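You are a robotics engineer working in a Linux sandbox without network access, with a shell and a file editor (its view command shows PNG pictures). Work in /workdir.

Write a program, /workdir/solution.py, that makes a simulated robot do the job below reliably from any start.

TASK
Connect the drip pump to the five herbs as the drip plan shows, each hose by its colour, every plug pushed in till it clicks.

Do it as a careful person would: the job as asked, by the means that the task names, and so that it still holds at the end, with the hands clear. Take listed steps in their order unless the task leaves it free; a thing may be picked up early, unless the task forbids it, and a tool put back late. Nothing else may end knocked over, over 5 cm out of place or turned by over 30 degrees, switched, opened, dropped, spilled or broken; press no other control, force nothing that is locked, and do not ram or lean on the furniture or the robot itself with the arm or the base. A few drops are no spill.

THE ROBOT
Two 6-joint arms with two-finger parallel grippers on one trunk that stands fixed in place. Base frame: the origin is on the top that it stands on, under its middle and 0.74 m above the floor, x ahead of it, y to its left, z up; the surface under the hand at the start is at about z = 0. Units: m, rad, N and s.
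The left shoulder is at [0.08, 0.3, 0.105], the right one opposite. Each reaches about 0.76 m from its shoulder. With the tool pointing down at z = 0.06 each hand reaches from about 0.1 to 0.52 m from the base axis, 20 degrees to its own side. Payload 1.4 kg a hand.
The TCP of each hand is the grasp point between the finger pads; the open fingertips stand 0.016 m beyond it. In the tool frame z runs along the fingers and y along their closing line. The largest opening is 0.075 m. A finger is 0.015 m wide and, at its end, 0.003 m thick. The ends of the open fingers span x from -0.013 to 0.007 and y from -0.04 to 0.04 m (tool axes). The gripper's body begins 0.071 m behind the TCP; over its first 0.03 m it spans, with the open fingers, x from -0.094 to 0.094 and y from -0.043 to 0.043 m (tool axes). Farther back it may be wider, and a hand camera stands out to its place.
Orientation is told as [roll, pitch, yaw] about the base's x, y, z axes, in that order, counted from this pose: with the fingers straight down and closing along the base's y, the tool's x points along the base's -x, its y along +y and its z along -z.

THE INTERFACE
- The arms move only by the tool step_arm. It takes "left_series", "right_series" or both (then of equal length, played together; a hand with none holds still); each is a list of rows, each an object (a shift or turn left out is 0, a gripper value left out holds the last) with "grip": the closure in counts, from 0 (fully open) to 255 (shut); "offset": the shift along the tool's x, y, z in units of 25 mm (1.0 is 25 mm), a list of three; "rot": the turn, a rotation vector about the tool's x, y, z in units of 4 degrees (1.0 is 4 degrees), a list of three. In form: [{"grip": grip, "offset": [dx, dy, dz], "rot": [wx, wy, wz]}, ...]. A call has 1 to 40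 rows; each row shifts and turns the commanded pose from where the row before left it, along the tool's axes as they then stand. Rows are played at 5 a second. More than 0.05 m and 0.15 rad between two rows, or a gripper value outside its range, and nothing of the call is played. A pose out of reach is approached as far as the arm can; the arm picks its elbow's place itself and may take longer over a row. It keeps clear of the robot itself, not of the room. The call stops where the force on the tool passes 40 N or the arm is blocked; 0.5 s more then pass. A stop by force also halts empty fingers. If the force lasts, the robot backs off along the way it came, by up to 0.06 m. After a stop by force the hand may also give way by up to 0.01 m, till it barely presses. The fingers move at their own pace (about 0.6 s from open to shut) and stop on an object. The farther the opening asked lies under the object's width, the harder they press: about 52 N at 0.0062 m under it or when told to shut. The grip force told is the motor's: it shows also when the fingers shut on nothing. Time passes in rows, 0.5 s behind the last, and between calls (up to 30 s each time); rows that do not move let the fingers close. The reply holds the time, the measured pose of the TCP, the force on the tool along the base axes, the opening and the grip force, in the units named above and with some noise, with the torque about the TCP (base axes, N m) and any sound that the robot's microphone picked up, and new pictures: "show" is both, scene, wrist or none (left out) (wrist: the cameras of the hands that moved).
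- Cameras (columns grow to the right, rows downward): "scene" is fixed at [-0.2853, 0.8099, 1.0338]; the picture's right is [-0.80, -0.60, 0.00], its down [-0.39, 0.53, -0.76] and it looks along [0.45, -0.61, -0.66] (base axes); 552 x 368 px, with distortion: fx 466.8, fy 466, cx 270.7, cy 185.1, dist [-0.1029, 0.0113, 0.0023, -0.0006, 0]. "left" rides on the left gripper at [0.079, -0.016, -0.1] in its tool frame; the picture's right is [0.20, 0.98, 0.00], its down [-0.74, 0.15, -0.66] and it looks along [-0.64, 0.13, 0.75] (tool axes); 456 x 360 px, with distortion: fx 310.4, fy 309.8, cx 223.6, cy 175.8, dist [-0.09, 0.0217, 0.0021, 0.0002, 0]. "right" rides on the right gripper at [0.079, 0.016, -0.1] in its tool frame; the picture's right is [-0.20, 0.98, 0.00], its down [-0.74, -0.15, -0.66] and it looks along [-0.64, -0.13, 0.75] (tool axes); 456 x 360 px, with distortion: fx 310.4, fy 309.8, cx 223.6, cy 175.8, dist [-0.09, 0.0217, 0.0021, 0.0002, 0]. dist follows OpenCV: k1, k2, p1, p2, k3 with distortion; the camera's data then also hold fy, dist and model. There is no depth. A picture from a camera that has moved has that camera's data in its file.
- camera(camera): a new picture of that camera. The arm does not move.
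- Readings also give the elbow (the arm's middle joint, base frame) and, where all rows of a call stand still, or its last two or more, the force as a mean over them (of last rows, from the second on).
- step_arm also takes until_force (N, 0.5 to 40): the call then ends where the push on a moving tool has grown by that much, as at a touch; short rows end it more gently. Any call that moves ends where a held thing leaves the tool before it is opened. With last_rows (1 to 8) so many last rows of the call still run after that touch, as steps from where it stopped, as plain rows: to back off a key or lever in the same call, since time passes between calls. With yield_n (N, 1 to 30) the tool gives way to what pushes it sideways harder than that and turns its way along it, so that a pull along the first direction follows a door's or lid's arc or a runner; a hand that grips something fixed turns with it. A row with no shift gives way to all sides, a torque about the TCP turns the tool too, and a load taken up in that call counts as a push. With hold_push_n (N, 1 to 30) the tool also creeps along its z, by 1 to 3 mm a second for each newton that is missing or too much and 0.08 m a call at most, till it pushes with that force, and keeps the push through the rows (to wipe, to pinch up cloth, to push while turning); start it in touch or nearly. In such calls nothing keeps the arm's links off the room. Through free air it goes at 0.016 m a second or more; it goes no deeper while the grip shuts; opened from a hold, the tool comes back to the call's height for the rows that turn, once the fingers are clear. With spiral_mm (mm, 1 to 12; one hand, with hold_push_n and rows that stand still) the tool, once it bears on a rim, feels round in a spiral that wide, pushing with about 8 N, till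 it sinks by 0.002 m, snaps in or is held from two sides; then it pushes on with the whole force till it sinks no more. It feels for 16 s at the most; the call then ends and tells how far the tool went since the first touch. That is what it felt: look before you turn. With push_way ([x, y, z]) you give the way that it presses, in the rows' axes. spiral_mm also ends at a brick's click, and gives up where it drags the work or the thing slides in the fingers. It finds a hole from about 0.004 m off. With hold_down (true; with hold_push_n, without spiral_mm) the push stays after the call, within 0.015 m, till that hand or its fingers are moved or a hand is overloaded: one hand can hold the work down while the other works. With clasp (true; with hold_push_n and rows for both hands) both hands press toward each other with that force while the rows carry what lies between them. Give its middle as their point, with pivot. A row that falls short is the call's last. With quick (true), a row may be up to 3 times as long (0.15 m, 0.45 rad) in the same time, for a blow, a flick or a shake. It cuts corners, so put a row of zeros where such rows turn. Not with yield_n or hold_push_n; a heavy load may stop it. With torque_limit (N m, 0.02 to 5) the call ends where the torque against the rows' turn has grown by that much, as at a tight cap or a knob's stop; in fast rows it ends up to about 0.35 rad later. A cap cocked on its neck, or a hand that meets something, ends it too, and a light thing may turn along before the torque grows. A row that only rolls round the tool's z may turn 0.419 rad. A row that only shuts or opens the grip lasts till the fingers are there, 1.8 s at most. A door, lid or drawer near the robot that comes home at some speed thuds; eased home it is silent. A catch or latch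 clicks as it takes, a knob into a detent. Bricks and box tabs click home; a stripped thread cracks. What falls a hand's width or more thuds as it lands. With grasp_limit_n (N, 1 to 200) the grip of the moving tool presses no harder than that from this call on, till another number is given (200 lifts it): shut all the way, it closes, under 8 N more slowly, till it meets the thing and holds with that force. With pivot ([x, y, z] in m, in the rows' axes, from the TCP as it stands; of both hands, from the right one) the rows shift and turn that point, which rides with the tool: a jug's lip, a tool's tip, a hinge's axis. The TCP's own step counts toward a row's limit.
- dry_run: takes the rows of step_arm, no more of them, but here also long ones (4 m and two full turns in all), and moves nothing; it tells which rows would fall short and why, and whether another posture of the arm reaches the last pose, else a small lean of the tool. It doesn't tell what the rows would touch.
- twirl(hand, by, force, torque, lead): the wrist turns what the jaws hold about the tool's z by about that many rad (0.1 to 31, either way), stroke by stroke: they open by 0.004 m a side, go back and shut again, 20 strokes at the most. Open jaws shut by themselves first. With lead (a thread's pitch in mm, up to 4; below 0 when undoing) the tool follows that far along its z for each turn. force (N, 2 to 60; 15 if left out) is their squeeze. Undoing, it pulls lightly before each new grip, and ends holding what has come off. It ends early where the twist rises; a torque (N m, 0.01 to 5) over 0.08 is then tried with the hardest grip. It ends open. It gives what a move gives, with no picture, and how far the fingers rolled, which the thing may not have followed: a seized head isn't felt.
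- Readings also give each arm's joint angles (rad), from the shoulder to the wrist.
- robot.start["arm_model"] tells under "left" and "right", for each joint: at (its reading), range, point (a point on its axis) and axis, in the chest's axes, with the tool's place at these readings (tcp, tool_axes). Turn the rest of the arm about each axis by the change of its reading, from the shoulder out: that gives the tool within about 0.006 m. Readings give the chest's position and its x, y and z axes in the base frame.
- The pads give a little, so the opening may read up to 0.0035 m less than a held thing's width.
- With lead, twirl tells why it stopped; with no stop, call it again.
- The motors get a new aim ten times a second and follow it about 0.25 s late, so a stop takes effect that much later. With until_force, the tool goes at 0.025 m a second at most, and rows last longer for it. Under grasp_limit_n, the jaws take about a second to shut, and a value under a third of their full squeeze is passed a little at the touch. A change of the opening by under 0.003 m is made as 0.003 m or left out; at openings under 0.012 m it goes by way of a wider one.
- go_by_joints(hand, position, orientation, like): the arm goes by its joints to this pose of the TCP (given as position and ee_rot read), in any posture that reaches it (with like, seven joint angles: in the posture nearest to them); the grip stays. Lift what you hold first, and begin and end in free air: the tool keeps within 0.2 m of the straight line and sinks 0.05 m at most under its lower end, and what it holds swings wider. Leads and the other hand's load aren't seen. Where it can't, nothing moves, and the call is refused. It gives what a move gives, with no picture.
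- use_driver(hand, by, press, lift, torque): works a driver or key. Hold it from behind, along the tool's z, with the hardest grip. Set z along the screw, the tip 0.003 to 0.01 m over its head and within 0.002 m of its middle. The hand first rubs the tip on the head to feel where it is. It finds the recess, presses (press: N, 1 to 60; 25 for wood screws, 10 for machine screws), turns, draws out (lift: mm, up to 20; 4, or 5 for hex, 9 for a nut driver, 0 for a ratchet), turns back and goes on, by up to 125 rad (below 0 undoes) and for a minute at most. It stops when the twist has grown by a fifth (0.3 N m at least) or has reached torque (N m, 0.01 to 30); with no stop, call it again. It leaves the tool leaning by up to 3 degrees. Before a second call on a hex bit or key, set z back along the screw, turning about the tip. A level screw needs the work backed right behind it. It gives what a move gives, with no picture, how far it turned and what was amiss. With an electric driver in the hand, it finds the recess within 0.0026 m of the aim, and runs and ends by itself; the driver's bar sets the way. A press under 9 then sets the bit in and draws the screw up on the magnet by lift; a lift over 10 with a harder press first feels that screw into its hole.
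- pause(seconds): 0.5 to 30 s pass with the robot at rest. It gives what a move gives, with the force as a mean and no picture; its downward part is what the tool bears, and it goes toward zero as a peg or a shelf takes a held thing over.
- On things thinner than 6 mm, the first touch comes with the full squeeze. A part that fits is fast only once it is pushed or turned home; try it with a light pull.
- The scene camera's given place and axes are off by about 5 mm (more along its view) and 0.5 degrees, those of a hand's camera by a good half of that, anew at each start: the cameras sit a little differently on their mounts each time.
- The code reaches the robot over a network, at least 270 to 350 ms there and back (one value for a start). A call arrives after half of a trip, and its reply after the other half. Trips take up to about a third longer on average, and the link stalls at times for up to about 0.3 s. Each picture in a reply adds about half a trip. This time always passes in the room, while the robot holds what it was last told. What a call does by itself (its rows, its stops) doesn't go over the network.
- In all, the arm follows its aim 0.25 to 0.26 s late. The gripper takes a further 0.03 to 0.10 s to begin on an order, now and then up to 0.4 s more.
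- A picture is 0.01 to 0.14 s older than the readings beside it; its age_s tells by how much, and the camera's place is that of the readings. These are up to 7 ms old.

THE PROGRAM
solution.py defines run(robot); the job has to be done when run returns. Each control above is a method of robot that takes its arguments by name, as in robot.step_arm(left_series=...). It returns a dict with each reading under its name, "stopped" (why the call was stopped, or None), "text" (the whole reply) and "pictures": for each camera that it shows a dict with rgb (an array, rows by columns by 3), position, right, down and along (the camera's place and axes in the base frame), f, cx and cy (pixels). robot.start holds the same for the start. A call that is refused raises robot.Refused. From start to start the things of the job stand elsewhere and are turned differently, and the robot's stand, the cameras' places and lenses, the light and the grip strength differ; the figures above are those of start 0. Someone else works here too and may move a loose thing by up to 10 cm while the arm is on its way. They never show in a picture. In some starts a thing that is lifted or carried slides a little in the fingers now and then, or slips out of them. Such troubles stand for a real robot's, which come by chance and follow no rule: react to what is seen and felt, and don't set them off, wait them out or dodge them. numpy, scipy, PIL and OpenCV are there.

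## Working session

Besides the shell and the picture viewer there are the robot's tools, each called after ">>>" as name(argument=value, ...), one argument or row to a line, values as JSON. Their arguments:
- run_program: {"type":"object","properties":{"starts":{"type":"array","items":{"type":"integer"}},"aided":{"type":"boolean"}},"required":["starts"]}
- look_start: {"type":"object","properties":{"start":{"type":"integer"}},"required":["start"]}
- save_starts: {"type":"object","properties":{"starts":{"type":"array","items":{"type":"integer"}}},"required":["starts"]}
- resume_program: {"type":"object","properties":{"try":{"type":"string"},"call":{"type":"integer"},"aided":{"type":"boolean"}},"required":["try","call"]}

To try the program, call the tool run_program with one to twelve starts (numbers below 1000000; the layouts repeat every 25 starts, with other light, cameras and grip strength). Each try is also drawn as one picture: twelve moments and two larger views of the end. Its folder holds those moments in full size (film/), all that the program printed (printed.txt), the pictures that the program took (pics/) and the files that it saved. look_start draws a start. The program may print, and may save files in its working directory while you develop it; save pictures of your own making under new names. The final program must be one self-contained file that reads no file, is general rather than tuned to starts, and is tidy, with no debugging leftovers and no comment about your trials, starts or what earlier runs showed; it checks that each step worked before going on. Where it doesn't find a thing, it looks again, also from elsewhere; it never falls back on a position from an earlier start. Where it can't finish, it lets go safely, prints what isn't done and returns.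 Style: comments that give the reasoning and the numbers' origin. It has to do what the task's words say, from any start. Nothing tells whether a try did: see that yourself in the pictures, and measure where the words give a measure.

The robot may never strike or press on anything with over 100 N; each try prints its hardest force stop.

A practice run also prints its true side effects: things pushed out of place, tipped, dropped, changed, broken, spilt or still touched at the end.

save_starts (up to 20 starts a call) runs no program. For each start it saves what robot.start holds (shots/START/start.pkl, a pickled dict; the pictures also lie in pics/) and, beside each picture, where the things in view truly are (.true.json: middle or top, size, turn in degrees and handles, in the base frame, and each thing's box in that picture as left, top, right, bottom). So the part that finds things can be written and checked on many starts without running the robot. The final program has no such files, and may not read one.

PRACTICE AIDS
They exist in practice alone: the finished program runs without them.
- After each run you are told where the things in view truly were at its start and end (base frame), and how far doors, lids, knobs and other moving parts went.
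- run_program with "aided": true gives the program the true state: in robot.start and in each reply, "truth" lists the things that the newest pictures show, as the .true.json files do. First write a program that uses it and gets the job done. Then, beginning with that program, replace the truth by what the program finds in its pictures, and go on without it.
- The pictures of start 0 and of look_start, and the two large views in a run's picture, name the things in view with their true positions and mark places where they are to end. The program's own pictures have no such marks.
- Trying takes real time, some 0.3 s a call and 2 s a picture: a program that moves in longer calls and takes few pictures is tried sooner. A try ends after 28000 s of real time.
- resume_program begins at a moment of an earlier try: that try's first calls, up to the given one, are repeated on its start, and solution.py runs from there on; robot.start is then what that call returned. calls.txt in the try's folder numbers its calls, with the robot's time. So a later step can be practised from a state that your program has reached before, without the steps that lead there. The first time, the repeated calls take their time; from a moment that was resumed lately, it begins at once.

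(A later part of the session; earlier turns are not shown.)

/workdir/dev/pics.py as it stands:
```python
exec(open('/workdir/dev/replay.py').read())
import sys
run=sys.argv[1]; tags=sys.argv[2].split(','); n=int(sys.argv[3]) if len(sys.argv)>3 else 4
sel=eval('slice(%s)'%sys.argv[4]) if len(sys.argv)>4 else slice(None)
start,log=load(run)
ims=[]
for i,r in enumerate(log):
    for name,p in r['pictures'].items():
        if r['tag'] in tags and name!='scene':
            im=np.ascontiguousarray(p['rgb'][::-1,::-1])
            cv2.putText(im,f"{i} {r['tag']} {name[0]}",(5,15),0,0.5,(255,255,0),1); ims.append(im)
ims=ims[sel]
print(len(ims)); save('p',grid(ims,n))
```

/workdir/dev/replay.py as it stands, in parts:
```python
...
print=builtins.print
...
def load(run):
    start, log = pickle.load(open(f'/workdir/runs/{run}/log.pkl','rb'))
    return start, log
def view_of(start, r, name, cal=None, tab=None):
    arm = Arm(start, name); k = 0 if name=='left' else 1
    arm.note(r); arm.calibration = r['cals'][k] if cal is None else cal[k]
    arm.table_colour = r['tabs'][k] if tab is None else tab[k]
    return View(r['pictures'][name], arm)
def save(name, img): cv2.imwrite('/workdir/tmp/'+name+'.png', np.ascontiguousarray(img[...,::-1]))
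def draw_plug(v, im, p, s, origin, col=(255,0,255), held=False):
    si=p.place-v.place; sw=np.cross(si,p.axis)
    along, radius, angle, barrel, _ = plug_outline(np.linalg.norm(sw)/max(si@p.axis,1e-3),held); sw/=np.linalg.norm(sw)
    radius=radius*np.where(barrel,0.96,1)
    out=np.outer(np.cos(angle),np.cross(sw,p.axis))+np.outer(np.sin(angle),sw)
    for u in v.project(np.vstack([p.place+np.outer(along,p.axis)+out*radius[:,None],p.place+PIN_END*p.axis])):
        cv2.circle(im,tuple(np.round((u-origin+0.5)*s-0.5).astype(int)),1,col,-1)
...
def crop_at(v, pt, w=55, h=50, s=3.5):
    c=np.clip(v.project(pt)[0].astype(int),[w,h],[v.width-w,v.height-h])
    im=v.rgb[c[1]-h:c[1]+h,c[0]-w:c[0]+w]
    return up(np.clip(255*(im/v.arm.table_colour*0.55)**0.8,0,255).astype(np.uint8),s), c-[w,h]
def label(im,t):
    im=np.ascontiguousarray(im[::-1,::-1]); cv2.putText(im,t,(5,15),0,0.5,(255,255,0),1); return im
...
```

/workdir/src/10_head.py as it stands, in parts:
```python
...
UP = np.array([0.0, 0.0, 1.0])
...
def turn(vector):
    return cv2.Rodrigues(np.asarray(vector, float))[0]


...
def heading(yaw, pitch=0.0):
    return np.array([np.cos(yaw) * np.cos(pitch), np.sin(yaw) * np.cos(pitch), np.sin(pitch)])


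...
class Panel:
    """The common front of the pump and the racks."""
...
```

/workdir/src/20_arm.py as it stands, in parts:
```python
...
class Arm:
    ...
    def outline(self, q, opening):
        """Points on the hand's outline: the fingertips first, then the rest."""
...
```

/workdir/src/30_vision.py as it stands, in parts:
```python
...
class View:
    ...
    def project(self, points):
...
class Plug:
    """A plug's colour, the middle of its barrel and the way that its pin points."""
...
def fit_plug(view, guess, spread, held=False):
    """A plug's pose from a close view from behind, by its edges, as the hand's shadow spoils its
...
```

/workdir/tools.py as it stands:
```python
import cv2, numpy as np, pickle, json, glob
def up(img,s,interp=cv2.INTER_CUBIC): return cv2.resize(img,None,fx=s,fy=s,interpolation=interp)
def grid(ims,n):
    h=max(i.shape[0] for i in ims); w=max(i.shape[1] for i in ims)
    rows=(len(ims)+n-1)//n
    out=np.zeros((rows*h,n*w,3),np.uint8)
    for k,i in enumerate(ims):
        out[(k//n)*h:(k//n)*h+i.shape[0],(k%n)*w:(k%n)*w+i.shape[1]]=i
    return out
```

```bash
cd /workdir && cat src/30_vision.py
```

```text
# ---------------------------------------------------------------------------- pictures

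class View:
    """A picture with its camera's true pose."""

    def __init__(self, picture, arm=None):
        self.rgb = picture["rgb"]
        self.height, self.width = self.rgb.shape[:2]
        self.matrix = np.array([[picture["f"], 0, picture["cx"]], [0, picture["fy"], picture["cy"]],
                                [0, 0, 1.0]])
        self.focal = picture["f"]
        self.distortion = np.array(picture["dist"], float)
        axes = Rotation.from_matrix(np.array([picture[k] for k in ("right", "down", "along")]).T)
        self.read = (np.array(picture["position"], float), axes.as_matrix())
        self.place, self.axes = self.read
        self.arm = arm
        self._shades = self._slopes = None
        if arm:
            self.q, self.load, self.opening = arm.q, arm.wrist_load(arm.q), arm.opening
            self.plain_tool = arm.chain(arm.q)[:2]
            self.calibrate(arm.calibration)

    def calibrate(self, calibration):
        """Work out where the hand and its camera truly were."""
        place, axes, _, _ = self.arm.chain(self.q + self.arm.joint_error(self.load, calibration))
        place = place + calibration[6:9]
        change = axes @ self.plain_tool[1].T
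        self.tool = (place, axes)
        self.place = place + change @ (self.read[0] - self.plain_tool[0]) + axes @ calibration[9:12]
        self.axes = turn(axes @ calibration[12:15]) @ change @ self.read[1]

    def project(self, points):
        local = (np.atleast_2d(points) - self.place) @ self.axes
        x, y = (local[:, :2] / np.maximum(local[:, 2:], 1e-4)).T
        k1, k2, p1, p2, k3 = self.distortion
        r2 = np.minimum(x * x + y * y, 1.5)     # the lens model only holds within the picture
        radial = 1 + k1 * r2 + k2 * r2 ** 2 + k3 * r2 ** 3
        x, y = np.clip(x, -5, 5), np.clip(y, -5, 5)
        bent = np.c_[x * radial + 2 * p1 * x * y + p2 * (r2 + 2 * x * x),
                     y * radial + 2 * p2 * x * y + p1 * (r2 + 2 * y * y)]
        return bent * np.diag(self.matrix)[:2] + self.matrix[:2, 2]

    def rays(self, pixels):
        flat = cv2.undistortPoints(np.asarray(pixels, float).reshape(-1, 1, 2), self.matrix,
                                   self.distortion).reshape(-1, 2)
        rays = np.c_[flat, np.ones(len(flat))] @ self.axes.T
        return rays / np.linalg.norm(rays, axis=1, keepdims=True)

    def hit(self, pixels, point, normal=UP):
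        """Where the pixels' rays meet a plane; far away for rays that don't."""
        rays = self.rays(pixels)
        length = (point - self.place) @ normal / (rays @ normal + 1e-12)
        return self.place + rays * np.where(length > 0, length, 100.0)[:, None]

    def margin(self, pixels):
        """How far pixels lie inside the picture."""
        return np.minimum(pixels, [self.width - 1, self.height - 1] - pixels).min(axis=-1)

    def table_colour(self):
        """The colour of the bare table between the robot and the racks, if enough of it shows."""
        rows, columns = np.mgrid[2:self.height:4, 2:self.width:4].reshape(2, -1)
        points = self.hit(np.c_[columns, rows], np.zeros(3))
        on_table = (points[:, 0] > 0.1) & (points[:, 0] < 0.38) & (np.abs(points[:, 1]) < 0.5)
        colours = cv2.blur(self.rgb, (3, 3))[rows, columns][on_table] + 4.0
        colours = colours[(colours.min(axis=1) > 65) & (colours.max(axis=1) < 1.5 * colours.min(axis=1))]
        return np.median(colours, axis=0) if len(colours) > 150 else None

    @property
    def shades(self):
        """For each hose colour, and for "dark", a map from 0 to 1 of how much a pixel is of it."""
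        if self._shades is None:
            neutral = self.arm.table_colour if self.arm else self.table_colour()
            pixels = (cv2.GaussianBlur(self.rgb.astype(np.float32), (0, 0), 0.6) + 4) \
                / neutral.astype(np.float32)
            a, b = np.log(pixels[..., 0] / pixels[..., 1]), np.log(pixels[..., 2] / pixels[..., 1])
            value, saturation = pixels.max(axis=2), np.hypot(a, b)
            shades = {"dark": np.clip((0.6 - value) / 0.25, 0, 1)}
            for colour, (ca, cb) in CHROMA.items():
                # A pixel on an edge lies on the line from grey to the colour; wood and pots lie off it.
                size = np.hypot(ca, cb)
                share, off = (a * ca + b * cb) / size ** 2, np.abs(a * cb - b * ca) / size
                shades[colour] = (np.clip((share - 0.2) / 0.5, 0, 1)
                                  * np.clip((0.17 + 0.12 * share - off) / 0.08, 0, 1)
                                  * np.clip((value - 0.15) / 0.1, 0, 1))
            # White is told from the table by being 1.5 times as bright as the table around it.
            grey = pixels.mean(axis=2)
            table = np.where((saturation < 0.15) & (grey > 0.55), grey, 1.0)[::4, ::4]
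            table = cv2.medianBlur(np.clip(table * 100, 0, 255).astype(np.uint8), 27) / 100
            table = cv2.resize(table, (self.width, self.height))
            shades["white"] = (np.clip((grey / table - 1.05) / 0.25, 0, 1)
                               * np.clip((0.25 - saturation) / 0.1, 0, 1))
            self._shades = shades
        return self._shades

    def slopes(self, points, tangents):
        """At points of an outline, for each pose tried: how steeply each colour's logarithm changes
        per pixel across the outline (toward its right in the picture) and along it."""
        if self._slopes is None:
            image = cv2.GaussianBlur(np.log(self.rgb.astype(np.float32) + 25), (0, 0), 0.9)
            self._slopes = [cv2.Sobel(image, cv2.CV_32F, *order, scale=1 / 8) for order in ((1, 0), (0, 1))]
        pixels = self.project(points.reshape(-1, 3)).reshape(points.shape[:2] + (2,))
        # The outline's direction hardly differs between the poses tried, so one set serves all.
        way = self.project(points[0] + 0.0005 * tangents) - pixels[0]
        way /= np.linalg.norm(way, axis=1, keepdims=True) + 1e-9
        right, down = (cv2.remap(slope, pixels.astype(np.float32), None, cv2.INTER_LINEAR)
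                       for slope in self._slopes)
        return down * way[:, :1] - right * way[:, 1:], right * way[:, :1] + down * way[:, 1:]


def best_of(score, size, count=1500):
    """The vector that scores best under a unit normal prior cut off at 3, and its score. Edges give
    many narrow peaks, so this draws samples and narrows down on the best (cross-entropy search)."""
    random = np.random.default_rng(0)
    mean, covariance = np.zeros(size), np.eye(size)
    samples = np.zeros((0, size))
    for draw in (4 * count, count, count, count, count, count // 2, count // 2, count // 2):
        samples = np.vstack([samples, np.clip(random.multivariate_normal(mean, covariance, draw), -3, 3)])
        scores = score(samples)
        order = np.argsort(0.004 * np.square(samples).sum(axis=1) - scores)[:max(draw // 60, 20)]
        samples = samples[order]
        mean, covariance = samples[:10].mean(axis=0), 1.5 * np.cov(samples.T) + 1e-5 * np.eye(size)
    return samples[0], scores[order[0]]


def find_fingertips(view):
    """Pixels of the open fingers' two tips, where they stand out against a bright ground."""
    value = cv2.GaussianBlur(view.rgb.max(axis=2).astype(np.float32), (0, 0), 0.6)
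    tips = []
    for column, row in view.project(view.tool[0] + FINGERTIPS @ view.tool[1].T).round().astype(int):
        patch = cv2.resize(value[row - 16:row + 24, column - 24:column + 24], None, fx=4, fy=4)
        dark, bright = np.percentile(patch, [5, 75])
        _, labels = cv2.connectedComponents((patch < (dark + bright) / 2).astype(np.uint8))
        finger = np.bincount(labels[-1], minlength=2)[1:].argmax() + 1
        rows, columns = np.nonzero(labels == finger)
        if bright < 1.4 * dark or len(rows) < 400 or rows.min() == 0:
            return None
        end = rows < rows.min() + 12
        tips.append((np.array([columns[end].mean(), rows[end].mean()]) + 0.5) / 4 - 0.5
                    + [column - 24, row - 16])
    return np.array(tips)


# What find_fingertips marks, in the tool frame: just inside each finger's rear corner.
FINGERTIPS = np.array([[0.006, -0.0388, 0.0152], [0.006, 0.0388, 0.0152]])


def find_rings(view):
    """Pixels of the sockets' middles: bright ellipses with a dark hole in the middle."""
    grey = cv2.GaussianBlur(view.rgb.astype(np.float32).mean(axis=2), (0, 0), 0.6)
    groups = []
    for level in (45, 55, 70, 85, 105, 130, 160):       # the rings are metal and vary in brightness
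        contours, tree = cv2.findContours((grey > level).astype(np.uint8), cv2.RETR_CCOMP,
                                          cv2.CHAIN_APPROX_NONE)
        for contour, (_, _, hole, parent) in zip(contours, tree[0] if contours else []):
            if parent >= 0 or hole < 0 or not 15 <= len(contour) <= 200:
                continue
            middle, (short, long), _ = cv2.fitEllipse(contour)
            if (short > 0.4 * long
                    and abs(cv2.contourArea(contour) / (np.pi * short * long / 4) - 1) < 0.06
                    and np.linalg.norm(contours[hole].reshape(-1, 2).mean(axis=0) - middle) < 0.1 * long):
                same = [g for g in groups if np.linalg.norm(np.subtract(g[0], middle)) < 3]
                if same:
                    same[0].append(middle)
                else:
                    groups.append([middle])
    return np.array([np.median(g, axis=0) for g in groups]).reshape(-1, 2)


class Plug:
    """A plug's colour, the middle of its barrel and the way that its pin points."""

    def __init__(self, colour, place, axis):
        self.colour, self.place, self.axis = colour, place, axis

    @property
    def yaw(self):
        return np.arctan2(self.axis[1], self.axis[0])

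    @property
    def pitch(self):
        return np.arcsin(self.axis[2])

    def shifted(self, shift):
        return Plug(self.colour, self.place + shift, self.axis)


class PlugPatch:
    """The pixels around a plug in one view, to be compared with the plug's silhouette."""

    def __init__(self, view, colour, place):
        self.view, self.colour = view, colour
        self.pixel = np.linalg.norm(place - view.place) / view.focal       # its size at the plug
        column, row = view.project(place)[0].round().astype(int)
        reach = int(0.039 / self.pixel) + 2
        step = max(1, reach // 24)
        rows, columns = np.mgrid[row - reach:row + reach + 1:step,
                                 column - reach:column + reach + 1:step].reshape(2, -1)
        inside = view.margin(np.c_[columns, rows]) >= 0
        rows, columns = rows[inside], columns[inside]
        self.rays = view.rays(np.c_[columns, rows]) if len(rows) else np.zeros((0, 3))
        seen = {name: shade[rows, columns] for name, shade in view.shades.items()}
        self.own, self.brass, self.dark = seen[colour], seen["yellow"], seen["dark"]
        # Fingers and other hoses may hide the plug, so their pixels tell little.
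        hiding = [shade for name, shade in seen.items() if name not in (colour, "yellow")]
        self.weight = 1 - 0.8 * np.max(hiding, axis=0)

    def cover(self, place, axis, blur=0.5):
        """How much of each pixel the barrel, the pin, the collar and the hose's end take."""
        offset = self.view.place - place
        cosine = self.rays @ axis
        sine = np.sqrt(np.maximum(1 - cosine ** 2, 1e-6))
        across = np.abs(self.rays @ np.cross(offset, axis)) / sine
        along = (offset @ axis - cosine * (self.rays @ offset)) / sine

        def cylinder(start, end, radius, bevel):
            cap = np.sqrt(np.maximum((radius - bevel) ** 2 - across ** 2, 0)) * np.abs(cosine)
            side = across - radius + bevel
            ends = np.maximum((start + bevel) * sine - along, along - (end - bevel) * sine) - cap
            outside = (np.hypot(np.maximum(side, 0), np.maximum(ends, 0))
                       + np.minimum(np.maximum(side, ends), 0) - bevel)
            return 1 / (1 + np.exp(np.clip(outside / (blur * self.pixel), -30, 30)))

        parts = [cylinder(BARREL_HALF, PIN_END, PIN_R, 0.002),
                 cylinder(-BARREL_HALF, BARREL_HALF, BARREL_R, 0.002),
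                 cylinder(-COLLAR_END, -BARREL_HALF, COLLAR_R, 0.0005),
                 cylinder(-COLLAR_END - 0.006, -COLLAR_END, HOSE_R, 0.0005)]
        free = 1.0
        for i in range(4) if offset @ axis > 0 else range(3, -1, -1):     # nearer parts hide the rest
            parts[i], free = parts[i] * free, free * (1 - parts[i])
        return parts

    def misfit(self, place, axis, blur=0.5):
        pin, barrel, collar, hose = self.cover(place, axis, blur)
        if self.colour == "yellow":
            return np.r_[self.weight * (pin + barrel + hose - self.own), 0.7 * collar * (1 - self.dark)]
        return np.r_[self.weight * (barrel + hose - self.own), self.weight * (pin - self.brass),
                     0.7 * collar * (1 - self.dark)]

    def match(self, place, axis):
        """The shares of the barrel, the pin and the collar that have their colours."""
        pin, barrel, collar, _ = self.cover(place, axis)
        return [part @ shade / max(part.sum(), 1.0)
                for part, shade in ((barrel, self.own), (pin, self.brass), (collar, self.dark))]


def find_plugs(view, colour, panel):
    """The plugs of one colour that lie on the table in this view."""
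    # A barrel is where the colour is 16 mm wide; the hose is only 6 mm.
    width = cv2.distanceTransform((view.shades[colour] > 0.4).astype(np.uint8), cv2.DIST_L2, 5)
    smooth = cv2.GaussianBlur(width, (0, 0), 1.0)
    rows, columns = np.nonzero((smooth >= cv2.dilate(smooth, np.ones((5, 5)))) & (width > 1.5))
    if not len(rows):
        return []
    places = view.hit(np.c_[columns, rows], BARREL_R * UP)
    sizes = width[rows, columns] * ((places - view.place) @ view.axes[:, 2]) / view.focal / BARREL_R
    likely = ((sizes > 0.6) & (sizes < 1.6) & (panel.gap(places) > -0.015) & (places[:, 0] > -0.05)
              & (np.abs(places[:, 1]) < 0.7))
    plugs, tried = [], []
    for i in sorted(np.flatnonzero(likely), key=lambda i: -sizes[i]):
        if any(np.linalg.norm(places[i] - p) < 0.012 for p in tried):
            continue
        tried.append(places[i])
        patch = PlugPatch(view, colour, places[i])
        yaw = min(np.radians(np.arange(0, 360, 20)),
                  key=lambda y: np.square(patch.misfit(places[i], heading(y), 1.0)).sum())
        fits = [least_squares(lambda v: patch.misfit(np.r_[v[:2], BARREL_R], heading(v[2])),
                              [*places[i][:2], y], x_scale=[0.002, 0.002, 0.1], max_nfev=12, ftol=1e-3)
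                for y in (yaw, yaw + np.pi)]
        best = min(fits, key=lambda fit: fit.cost).x
        plug = Plug(colour, np.r_[best[:2], BARREL_R], heading(best[2]))
        plug.barrel, plug.pin, plug.collar = patch.match(plug.place, plug.axis)
        plug.view, plug.pixel = view, view.project(plug.place)[0]
        plug.whole = view.margin(view.project(
            plug.place + np.outer([PIN_END, -COLLAR_END], plug.axis))).min() > 0
        plug.range = np.linalg.norm(plug.place - view.place)
        if plug.barrel > 0.5 and max(plug.pin, plug.collar) > 0.2 \
                and all(np.linalg.norm(plug.place - p.place) > 0.015 for p in plugs):
            plugs.append(plug)
    return plugs


def find_hose(view, colour, panel):
    """Short straight stretches of one hose on the table, as if they were plugs."""
    rows, columns = np.nonzero(view.shades[colour] > 0.4)
    if not len(rows):
        return []
    points = view.hit(np.c_[columns, rows], HOSE_R * UP)
    points = points[(panel.gap(points) > 0) & (np.linalg.norm(points - view.place, axis=1) < 0.45)]
    stretches = []
    for seed in points[::5]:
        if all(np.linalg.norm(seed - other.place) > 0.01 for other in stretches):
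            near = points[np.linalg.norm(points - seed, axis=1) < 0.016]
            if len(near) > 30:
                spreads, directions = np.linalg.eigh(np.cov(near.T))
                if spreads[1] < 0.0028 ** 2 and spreads[2] > 0.008 ** 2:        # 6 by 32 mm
                    stretches.append(Plug(colour, near.mean(axis=0), directions[:, 2]))
    return stretches


def plug_outline(slope, held):
    """The edges that a plug shows from behind, where slope is the tangent of the angle between the
    line of sight and its axis. For each point: distance along the plug, radius, angle round it
    (0 faces the camera), whether it lies on the eight-sided barrel, and whether it runs lengthwise."""
    def arc(first, last, count):
        return np.radians(np.linspace(first, last, count))

    # The collar is a black cone.
    points = [(-BARREL_HALF, 0.0047, a, 0, 0) for a in arc(-105, 105, 17)]
    points += [(-COLLAR_END, HOSE_R, a, 0, 0) for a in arc(-90, 90, 11)]
    if held:                            # the glossy barrel mirrors the fingers; only its rear is clear
        return np.array(points + [(-0.0122, BARREL_R, a, 1, 0) for a in arc(0, 348, 30)]).T
    # The barrel's ends are bevelled; a steep view has the bevel's inner edge as its outline.
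    points += [(*((0.0138, 0.0064) if slope * np.cos(a) > 0.72 else (0.0115, BARREL_R)), a, 1, 0)
               for a in arc(-75, 75, 15)]
    points += [(*((-0.014, 0.0064) if slope * np.cos(a) < -0.89 else (-0.0122, BARREL_R)), a * side, 1, 0)
               for a in arc(100, 145 if slope < 0.6 else 125, 7) for side in (1, -1)]
    points += [(along, BARREL_R, a, 1, 1) for along in np.linspace(-0.009, 0.009, 6) for a in arc(-90, 90, 2)]
    if slope > 0.75:                    # the pin shows over the barrel
        points += [(PIN_END - 0.001, 0.0022, a, 0, 0) for a in arc(-70, 70, 9)]
        points += [(along, 0.0027, a, 0, 1) for along in (0.022, 0.0235) for a in arc(-90, 90, 2)]
    return np.array(points).T


def fit_plug(view, guess, spread, held=False):
    """A plug's pose from a close view from behind, by its edges, as the hand's shadow spoils its
    colour. spread is how far it may be from the guess: along, across, up, in yaw and in pitch.
    The result's quality is 0.45 to 0.7 for a plug in clear view and under 0.3 for none."""
    frame = turn(guess.yaw * UP) @ turn([0, -guess.pitch, 0])
    sight = guess.place - view.place
    sideways = np.cross(sight, guess.axis)
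    along, radius, angle, barrel, lengthwise = plug_outline(
        np.linalg.norm(sideways) / max(sight @ guess.axis, 1e-3), held)
    sideways /= np.linalg.norm(sideways)
    outward = np.outer(np.cos(angle), np.cross(sideways, guess.axis)) + np.outer(np.sin(angle), sideways)
    tangents = np.where(lengthwise[:, None], guess.axis, np.cross(guess.axis, outward))
    around = np.arctan2(outward @ frame[:, 2], outward @ frame[:, 1])

    def poses(samples):
        change = samples[:, :5] * spread
        return guess.place + change[:, :3] @ frame.T, heading(change[:, 3], change[:, 4]).T @ frame.T

    def score(samples):
        places, axes = poses(samples)
        # The sixth value rolls the barrel's eight flats.
        off_flat = (around + np.pi / 8 + 0.25 * samples[:, 5:]) % (np.pi / 4) - np.pi / 8
        eight = np.where(lengthwise, np.cos(np.pi / 8 - np.abs(off_flat)), np.cos(np.pi / 8) / np.cos(off_flat))
        square = outward - (axes @ outward.T)[..., None] * axes[:, None]
        points = (places[:, None] + axes[:, None] * along[:, None]
                  + square * (radius * np.where(barrel, eight, 1))[..., None])
        across, parallel = (np.linalg.norm(slope, axis=2) for slope in view.slopes(points, tangents))
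        edge = np.maximum(across - parallel, 0)
        return (edge / (edge + 0.08)).mean(axis=1)

    best, quality = best_of(score, 6)
    places, axes = poses(best[None])
    plug = Plug(guess.colour, places[0], axes[0])
    plug.quality = quality
    return plug


def fit_sockets(view, panel, sockets, spread):
    """How far these sockets lie from where they are expected, by their rings' outer (8.5 mm) and
    inner (3.5 mm) edges, and the share of those edges found. spread: inward, leftward, upward."""
    angle = np.radians(np.r_[np.arange(0, 360, 12), np.arange(0, 360, 30)])
    radius = np.r_[[0.0085] * 30, [0.0035] * 12]
    radial = np.outer(np.cos(angle), panel.left) + np.outer(np.sin(angle), UP)
    outline = (sockets[:, None] + radial * radius[:, None]).reshape(-1, 3)
    # Both edges are followed with the bright metal on the right.
    tangents = np.tile(np.cross(panel.inward, radial) * np.where(radius > 0.005, 1, -1)[:, None], (len(sockets), 1))
    frame = np.array([panel.inward, panel.left, UP])

    def score(samples):
        points = outline + (samples * spread @ frame)[:, None]
        across, lengthwise = (s.mean(axis=2) for s in view.slopes(points, tangents))
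        edge = np.maximum(across - np.abs(lengthwise), 0)
        return (edge / (edge + 0.08)).mean(axis=1) * len(sockets)

    best, quality = best_of(score, 3, count=400)
    return best * spread @ frame, quality
```

```bash
cd /workdir && python dev/pics.py 025_start4 near,caged,low 4 0,12
```

```text
12
```

View /workdir/tmp/p.png

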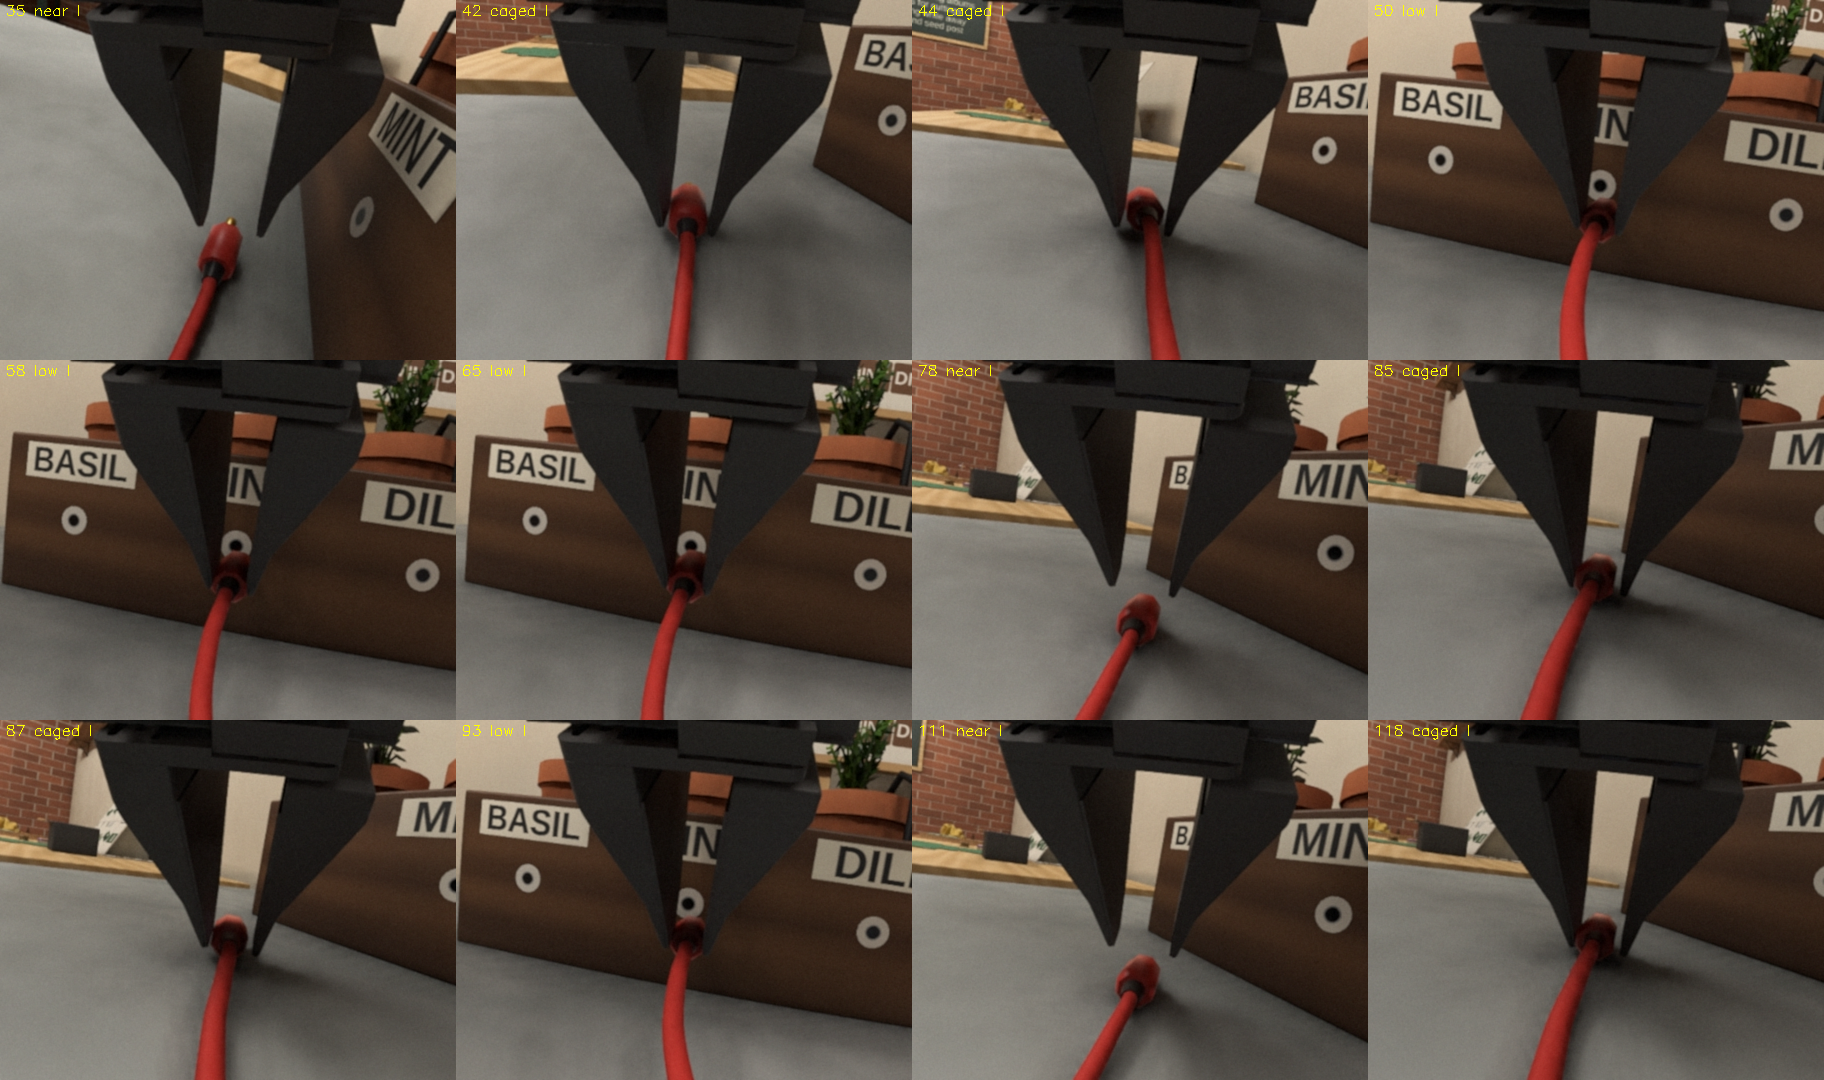

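```bash
cd /workdir && cat > tmp/cg.py <<'EOF'
exec(open('/workdir/dev/replay.py').read())
import sys
ims=[]
for run in sys.argv[1].split(','):
    start,log=load(run)
    for i,r in enumerate(log):
        for name,p in r['pictures'].items():
            if r['tag']=='caged' and name!='scene' and 'truth' in r:
                v=view_of(start,r,name)
                P=Panel(*r['panel'])
                T=[t for t in r['truth'] if t['name'].endswith(' plug')]
                tcp=v.tool[0]
                t=min(T,key=lambda t:np.linalg.norm(np.array(t['centre'])-tcp))
                if not ims: print(t)
                fw=v.tool[1][:,2]-v.tool[1][:,0]; yaw=np.arctan2(fw[1],fw[0])
                ax=heading(yaw)
                mid=np.array(t['centre'])-0.0035*ax-[0.4305-P.middle[0],0,0]
                g=Plug(t['name'].split()[0],mid,ax)
                f=fit_plug(v,g,np.array([0.002,0.002,0.002,0.09,0.01]),True)
                f2=fit_plug(v,g,np.array([0.002,0.002,0.002,0.09,0.01]),False)
                R=turn(-yaw*UP)
                low=v.arm.outline(v.q,0.019)[:4,2].min()
                tilt=np.degrees(np.arccos(-v.tool[1][2,2]))
                print(run,i,name,'tilt %.0f tips z %.1f'%(tilt,low*1000),'held',np.round(R@(f.place-mid)*1000,1),'q %.2f'%f.quality,'full',np.round(R@(f2.place-mid)*1000,1),'q %.2f'%f2.quality, 'truth seat',np.round(v.tool[1].T@(mid-tcp)*1000,1), 'F',r[name+'_ft_force'])
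                im,o=crop_at(v,mid,50,45,4); draw_plug(v,im,f,4,o,held=True); 
                for u in v.project(np.array([mid-0.014*ax,mid+0.014*ax])): cv2.circle(im,tuple(np.round((u-o+0.5)*4-0.5).astype(int)),3,(0,255,0),-1)
                ims.append(label(im,f'{run[4:]} {i}'))
save('p',grid(ims[:20],5))
EOF
python tmp/cg.py 025_start4,025_start5,025_start0,025_start9
```

```text
{'name': 'red plug', 'centre': [0.308, 0.324, 0.008], 'size': [0.016, 0.016, 0.047], 'yaw': -20.0, 'tilt': 90, 'foot_top_z': [0.0, 0.016]}
025_start4 42 left tilt 24 tips z 5.5 held [ 1.3 -0.4  2.5] q 0.44 full [ 1.7 -0.3  2.1] q 0.54 truth seat [-3.3  1.2 17.9] F [-1.0, -0.6, 0.9]
025_start4 44 left tilt 39 tips z 3.2 held [-0.6 -0.1  3.1] q 0.50 full [-0.7 -0.1  2.7] q 0.44 truth seat [-7.2  1.8 21.2] F [-2.5, -0.5, 6.2]
025_start4 85 left tilt 41 tips z 2.9 held [-1.4 -0.1  2.2] q 0.42 full [ 0.1 -0.1  1.4] q 0.50 truth seat [ 0.8  1.4 14.7] F [1.3, -2.0, 0.8]
025_start4 87 left tilt 41 tips z 5.6 held [-0.  -1.5  2.1] q 0.45 full [ 0.5 -2.   1.5] q 0.46 truth seat [-6.4  4.4 24.5] F [1.1, 0.6, -2.0]
025_start4 118 left tilt 41 tips z 2.9 held [-1.2 -0.8  1.8] q 0.38 full [-0.2 -0.8  1. ] q 0.47 truth seat [-1.1  2.2 16.4] F [-2.7, 1.7, -0.8]
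025_start4 120 left tilt 41 tips z 5.9 held [-1.1 -2.2  3.4] q 0.47 full [ 1.  -3.7 -1.7] q 0.41 truth seat [-11.1   6.3  28.8] F [0.1, 1.3, -3.0]
025_start4 135 left tilt 23 tips z 3.6 held [ 0.7 -1.9  2.3] q 0.48 full [ 2.4 -1.2  0.6] q 0.59 truth seat [-0.3  1.9 14.4] F [-0.4, 2.2, 1.5]
025_start4 137 left tilt 40 tips z 7.3 held [ 2.2 -3.2  3.4] q 0.41 full [-0.6 -1.2 -1.1] q 0.36 truth seat [-8.7  7.1 28.3] F [3.3, -0.9, 0.9]
025_start4 161 left tilt 21 tips z 3.3 held [0.1 0.  2.8] q 0.47 full [2.3 0.3 1.1] q 0.58 truth seat [ 0.1  1.6 13.8] F [0.7, -0.6, 4.0]
025_start4 163 left tilt 40 tips z 7.4 held [-0.4 -1.8  3.3] q 0.49 full [ 0.2 -1.8  2.7] q 0.46 truth seat [-6.2  3.9 26.5] F [1.5, 1.1, 1.2]
025_start4 193 left tilt 41 tips z 3.7 held [ 0.1 -2.2  2.4] q 0.45 full [ 1.  -0.5  1.8] q 0.46 truth seat [-5.4  2.  21.2] F [1.4, -0.1, 0.9]
025_start4 195 left tilt 41 tips z 5.8 held [-0.2 -0.7  2.7] q 0.40 full [ 2.5 -0.4  1.7] q 0.48 truth seat [-1.9  1.8 20.9] F [0.6, -0.9, -3.0]
025_start4 226 left tilt 24 tips z 4.2 held [0.6 0.8 2.8] q 0.47 full [2.3 0.1 1.7] q 0.58 truth seat [ 3.5 -1.1 13.5] F [-0.1, 0.6, 3.3]
025_start4 228 left tilt 40 tips z 3.5 held [ 0.9 -0.5  3.8] q 0.48 full [2.7 0.4 3. ] q 0.55 truth seat [-1.5 -1.5 17.3] F [2.0, -3.0, 1.2]
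025_start5 42 left tilt 23 tips z 5.5 held [ 1.4 -0.1  3.9] q 0.47 full [2.9 0.1 2.7] q 0.58 truth seat [-1.9  0.5 17.1] F [-0.1, 0.0, 0.3]
025_start5 44 left tilt 40 tips z 5.7 held [ 1. -3.  5.] q 0.37 full [-1.3 -0.7  0.2] q 0.35 truth seat [-6.4  3.9 24.2] F [0.3, -0.4, 1.3]
025_start5 66 left tilt 41 tips z 4.1 held [ 0.5 -0.1  3.2] q 0.44 full [ 1.2 -0.7  2.6] q 0.42 truth seat [ 0.6  1.3 16.5] F [1.6, -0.4, 1.1]
025_start5 68 left tilt 41 tips z 7.8 held [-0.6 -0.3  3.9] q 0.45 full [ 1.1 -1.   2.8] q 0.38 truth seat [ 2.6  2.2 19.7] F [-0.7, -0.5, -1.7]
025_start5 107 left tilt 41 tips z 3.6 held [-0.3 -0.7  3.9] q 0.42 full [-1.4 -0.6  0.9] q 0.36 truth seat [ 1.1  1.2 15.4] F [-3.3, 0.3, 2.4]
025_start5 109 left tilt 42 tips z 9.4 held [ 0.8 -0.4  3.5] q 0.44 full [ 1.2 -0.9  2.9] q 0.45 truth seat [ 2.4  1.4 15.3] F [0.5, 1.2, -2.9]
025_start5 139 left tilt 22 tips z 5.0 held [ 1.8 -0.2  4.5] q 0.46 full [3.5 0.  3.1] q 0.58 truth seat [ 0.4  1.6 15.4] F [-0.8, 0.3, -0.5]
025_start5 141 left tilt 40 tips z 7.2 held [ 1.3 -1.2  3.5] q 0.47 full [ 0.3 -0.3  0.1] q 0.40 truth seat [-3.5  3.9 23.9] F [2.0, 2.2, 1.8]
025_start5 164 left tilt 41 tips z 4.1 held [-0.9  1.2  4.1] q 0.43 full [0.9 1.6 3.2] q 0.51 truth seat [ 2.9  0.8 14.4] F [-3.6, 0.8, 0.2]
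025_start5 166 left tilt 41 tips z 8.7 held [-0.   0.9  4.1] q 0.41 full [1.9 1.2 2.9] q 0.47 truth seat [ 0.8  1.1 22.4] F [-1.9, 0.8, -1.2]
025_start5 207 left tilt 25 tips z 3.8 held [-0.6  0.3  2.2] q 0.47 full [0.2 0.7 1.3] q 0.56 truth seat [-0.7 -0.  15. ] F [-2.1, 2.8, 2.5]
025_start5 209 left tilt 40 tips z 4.9 held [-1.5  1.   2.1] q 0.48 full [-1.2  1.2  1.9] q 0.50 truth seat [-1.  -0.8 14.8] F [3.9, -3.2, -0.2]
025_start0 53 left tilt 21 tips z 3.6 held [-0.4 -5.5  0.7] q 0.40 full [-2.1 -4.5  1.3] q 0.55 truth seat [-4.9  6.8 15.9] F [-1.6, -1.2, 3.0]
025_start0 55 left tilt 40 tips z 7.4 held [ 1.3 -6.   1.8] q 0.46 full [-1.9 -4.1  1.8] q 0.42 truth seat [-7.   6.6 25.6] F [1.4, 0.4, 1.1]
025_start0 99 left tilt 42 tips z 4.4 held [ 1.1 -1.1  4.6] q 0.41 full [ 1.3 -0.4  4.6] q 0.41 truth seat [ 6.7 -0.2  8.8] F [-0.4, 0.2, 2.8]
025_start0 101 left tilt 41 tips z 8.5 held [ 0.9 -1.9  5.4] q 0.41 full [ 1.4 -1.5  4.6] q 0.37 truth seat [15.3 -0.1  6.8] F [-3.1, 3.5, -0.6]
025_start0 124 left tilt 41 tips z 4.5 held [ 2.2 -1.2  3. ] q 0.47 full [3.  0.1 2.5] q 0.45 truth seat [ 3.1  0.6 14.7] F [-1.0, 1.0, 1.2]
025_start0 126 left tilt 41 tips z 5.7 held [ 2.1 -0.8  4.1] q 0.46 full [2.2 1.  3.7] q 0.38 truth seat [ 4.  -0.2 15.5] F [-0.4, 0.0, -2.4]
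025_start9 42 left tilt 23 tips z 2.4 held [1.2 2.3 4.2] q 0.49 full [3.  2.8 2.4] q 0.62 truth seat [ 2.5 -1.7 12. ] F [-3.8, -0.8, 3.0]
025_start9 44 left tilt 40 tips z 7.1 held [0.6 0.7 2.4] q 0.53 full [2.9 2.  1.4] q 0.52 truth seat [ 2.9 -1.  17.1] F [4.1, 0.6, 0.5]
025_start9 66 left tilt 41 tips z 4.7 held [-0.8  4.   2.8] q 0.43 full [0.6 4.6 2.1] q 0.45 truth seat [ 3.3 -3.3 15. ] F [-0.9, -2.1, 2.9]
025_start9 68 left tilt 42 tips z 8.5 held [-1.   2.8  2.9] q 0.46 full [0.5 4.2 2.1] q 0.49 truth seat [ 3.8 -2.4 19.6] F [2.7, 1.0, -1.1]
025_start9 107 left tilt 24 tips z 5.9 held [-2.9 -0.4  0.2] q 0.56 full [-2.6 -0.5  0. ] q 0.66 truth seat [-4.2  1.8  8.9] F [-0.9, 4.4, 14.9]
025_start9 109 left tilt 41 tips z 7.0 held [-2.5  0.5  2.2] q 0.46 full [-1.6  0.7  1.8] q 0.45 truth seat [-0.6  0.4 17.4] F [2.8, -1.2, 1.0]
```

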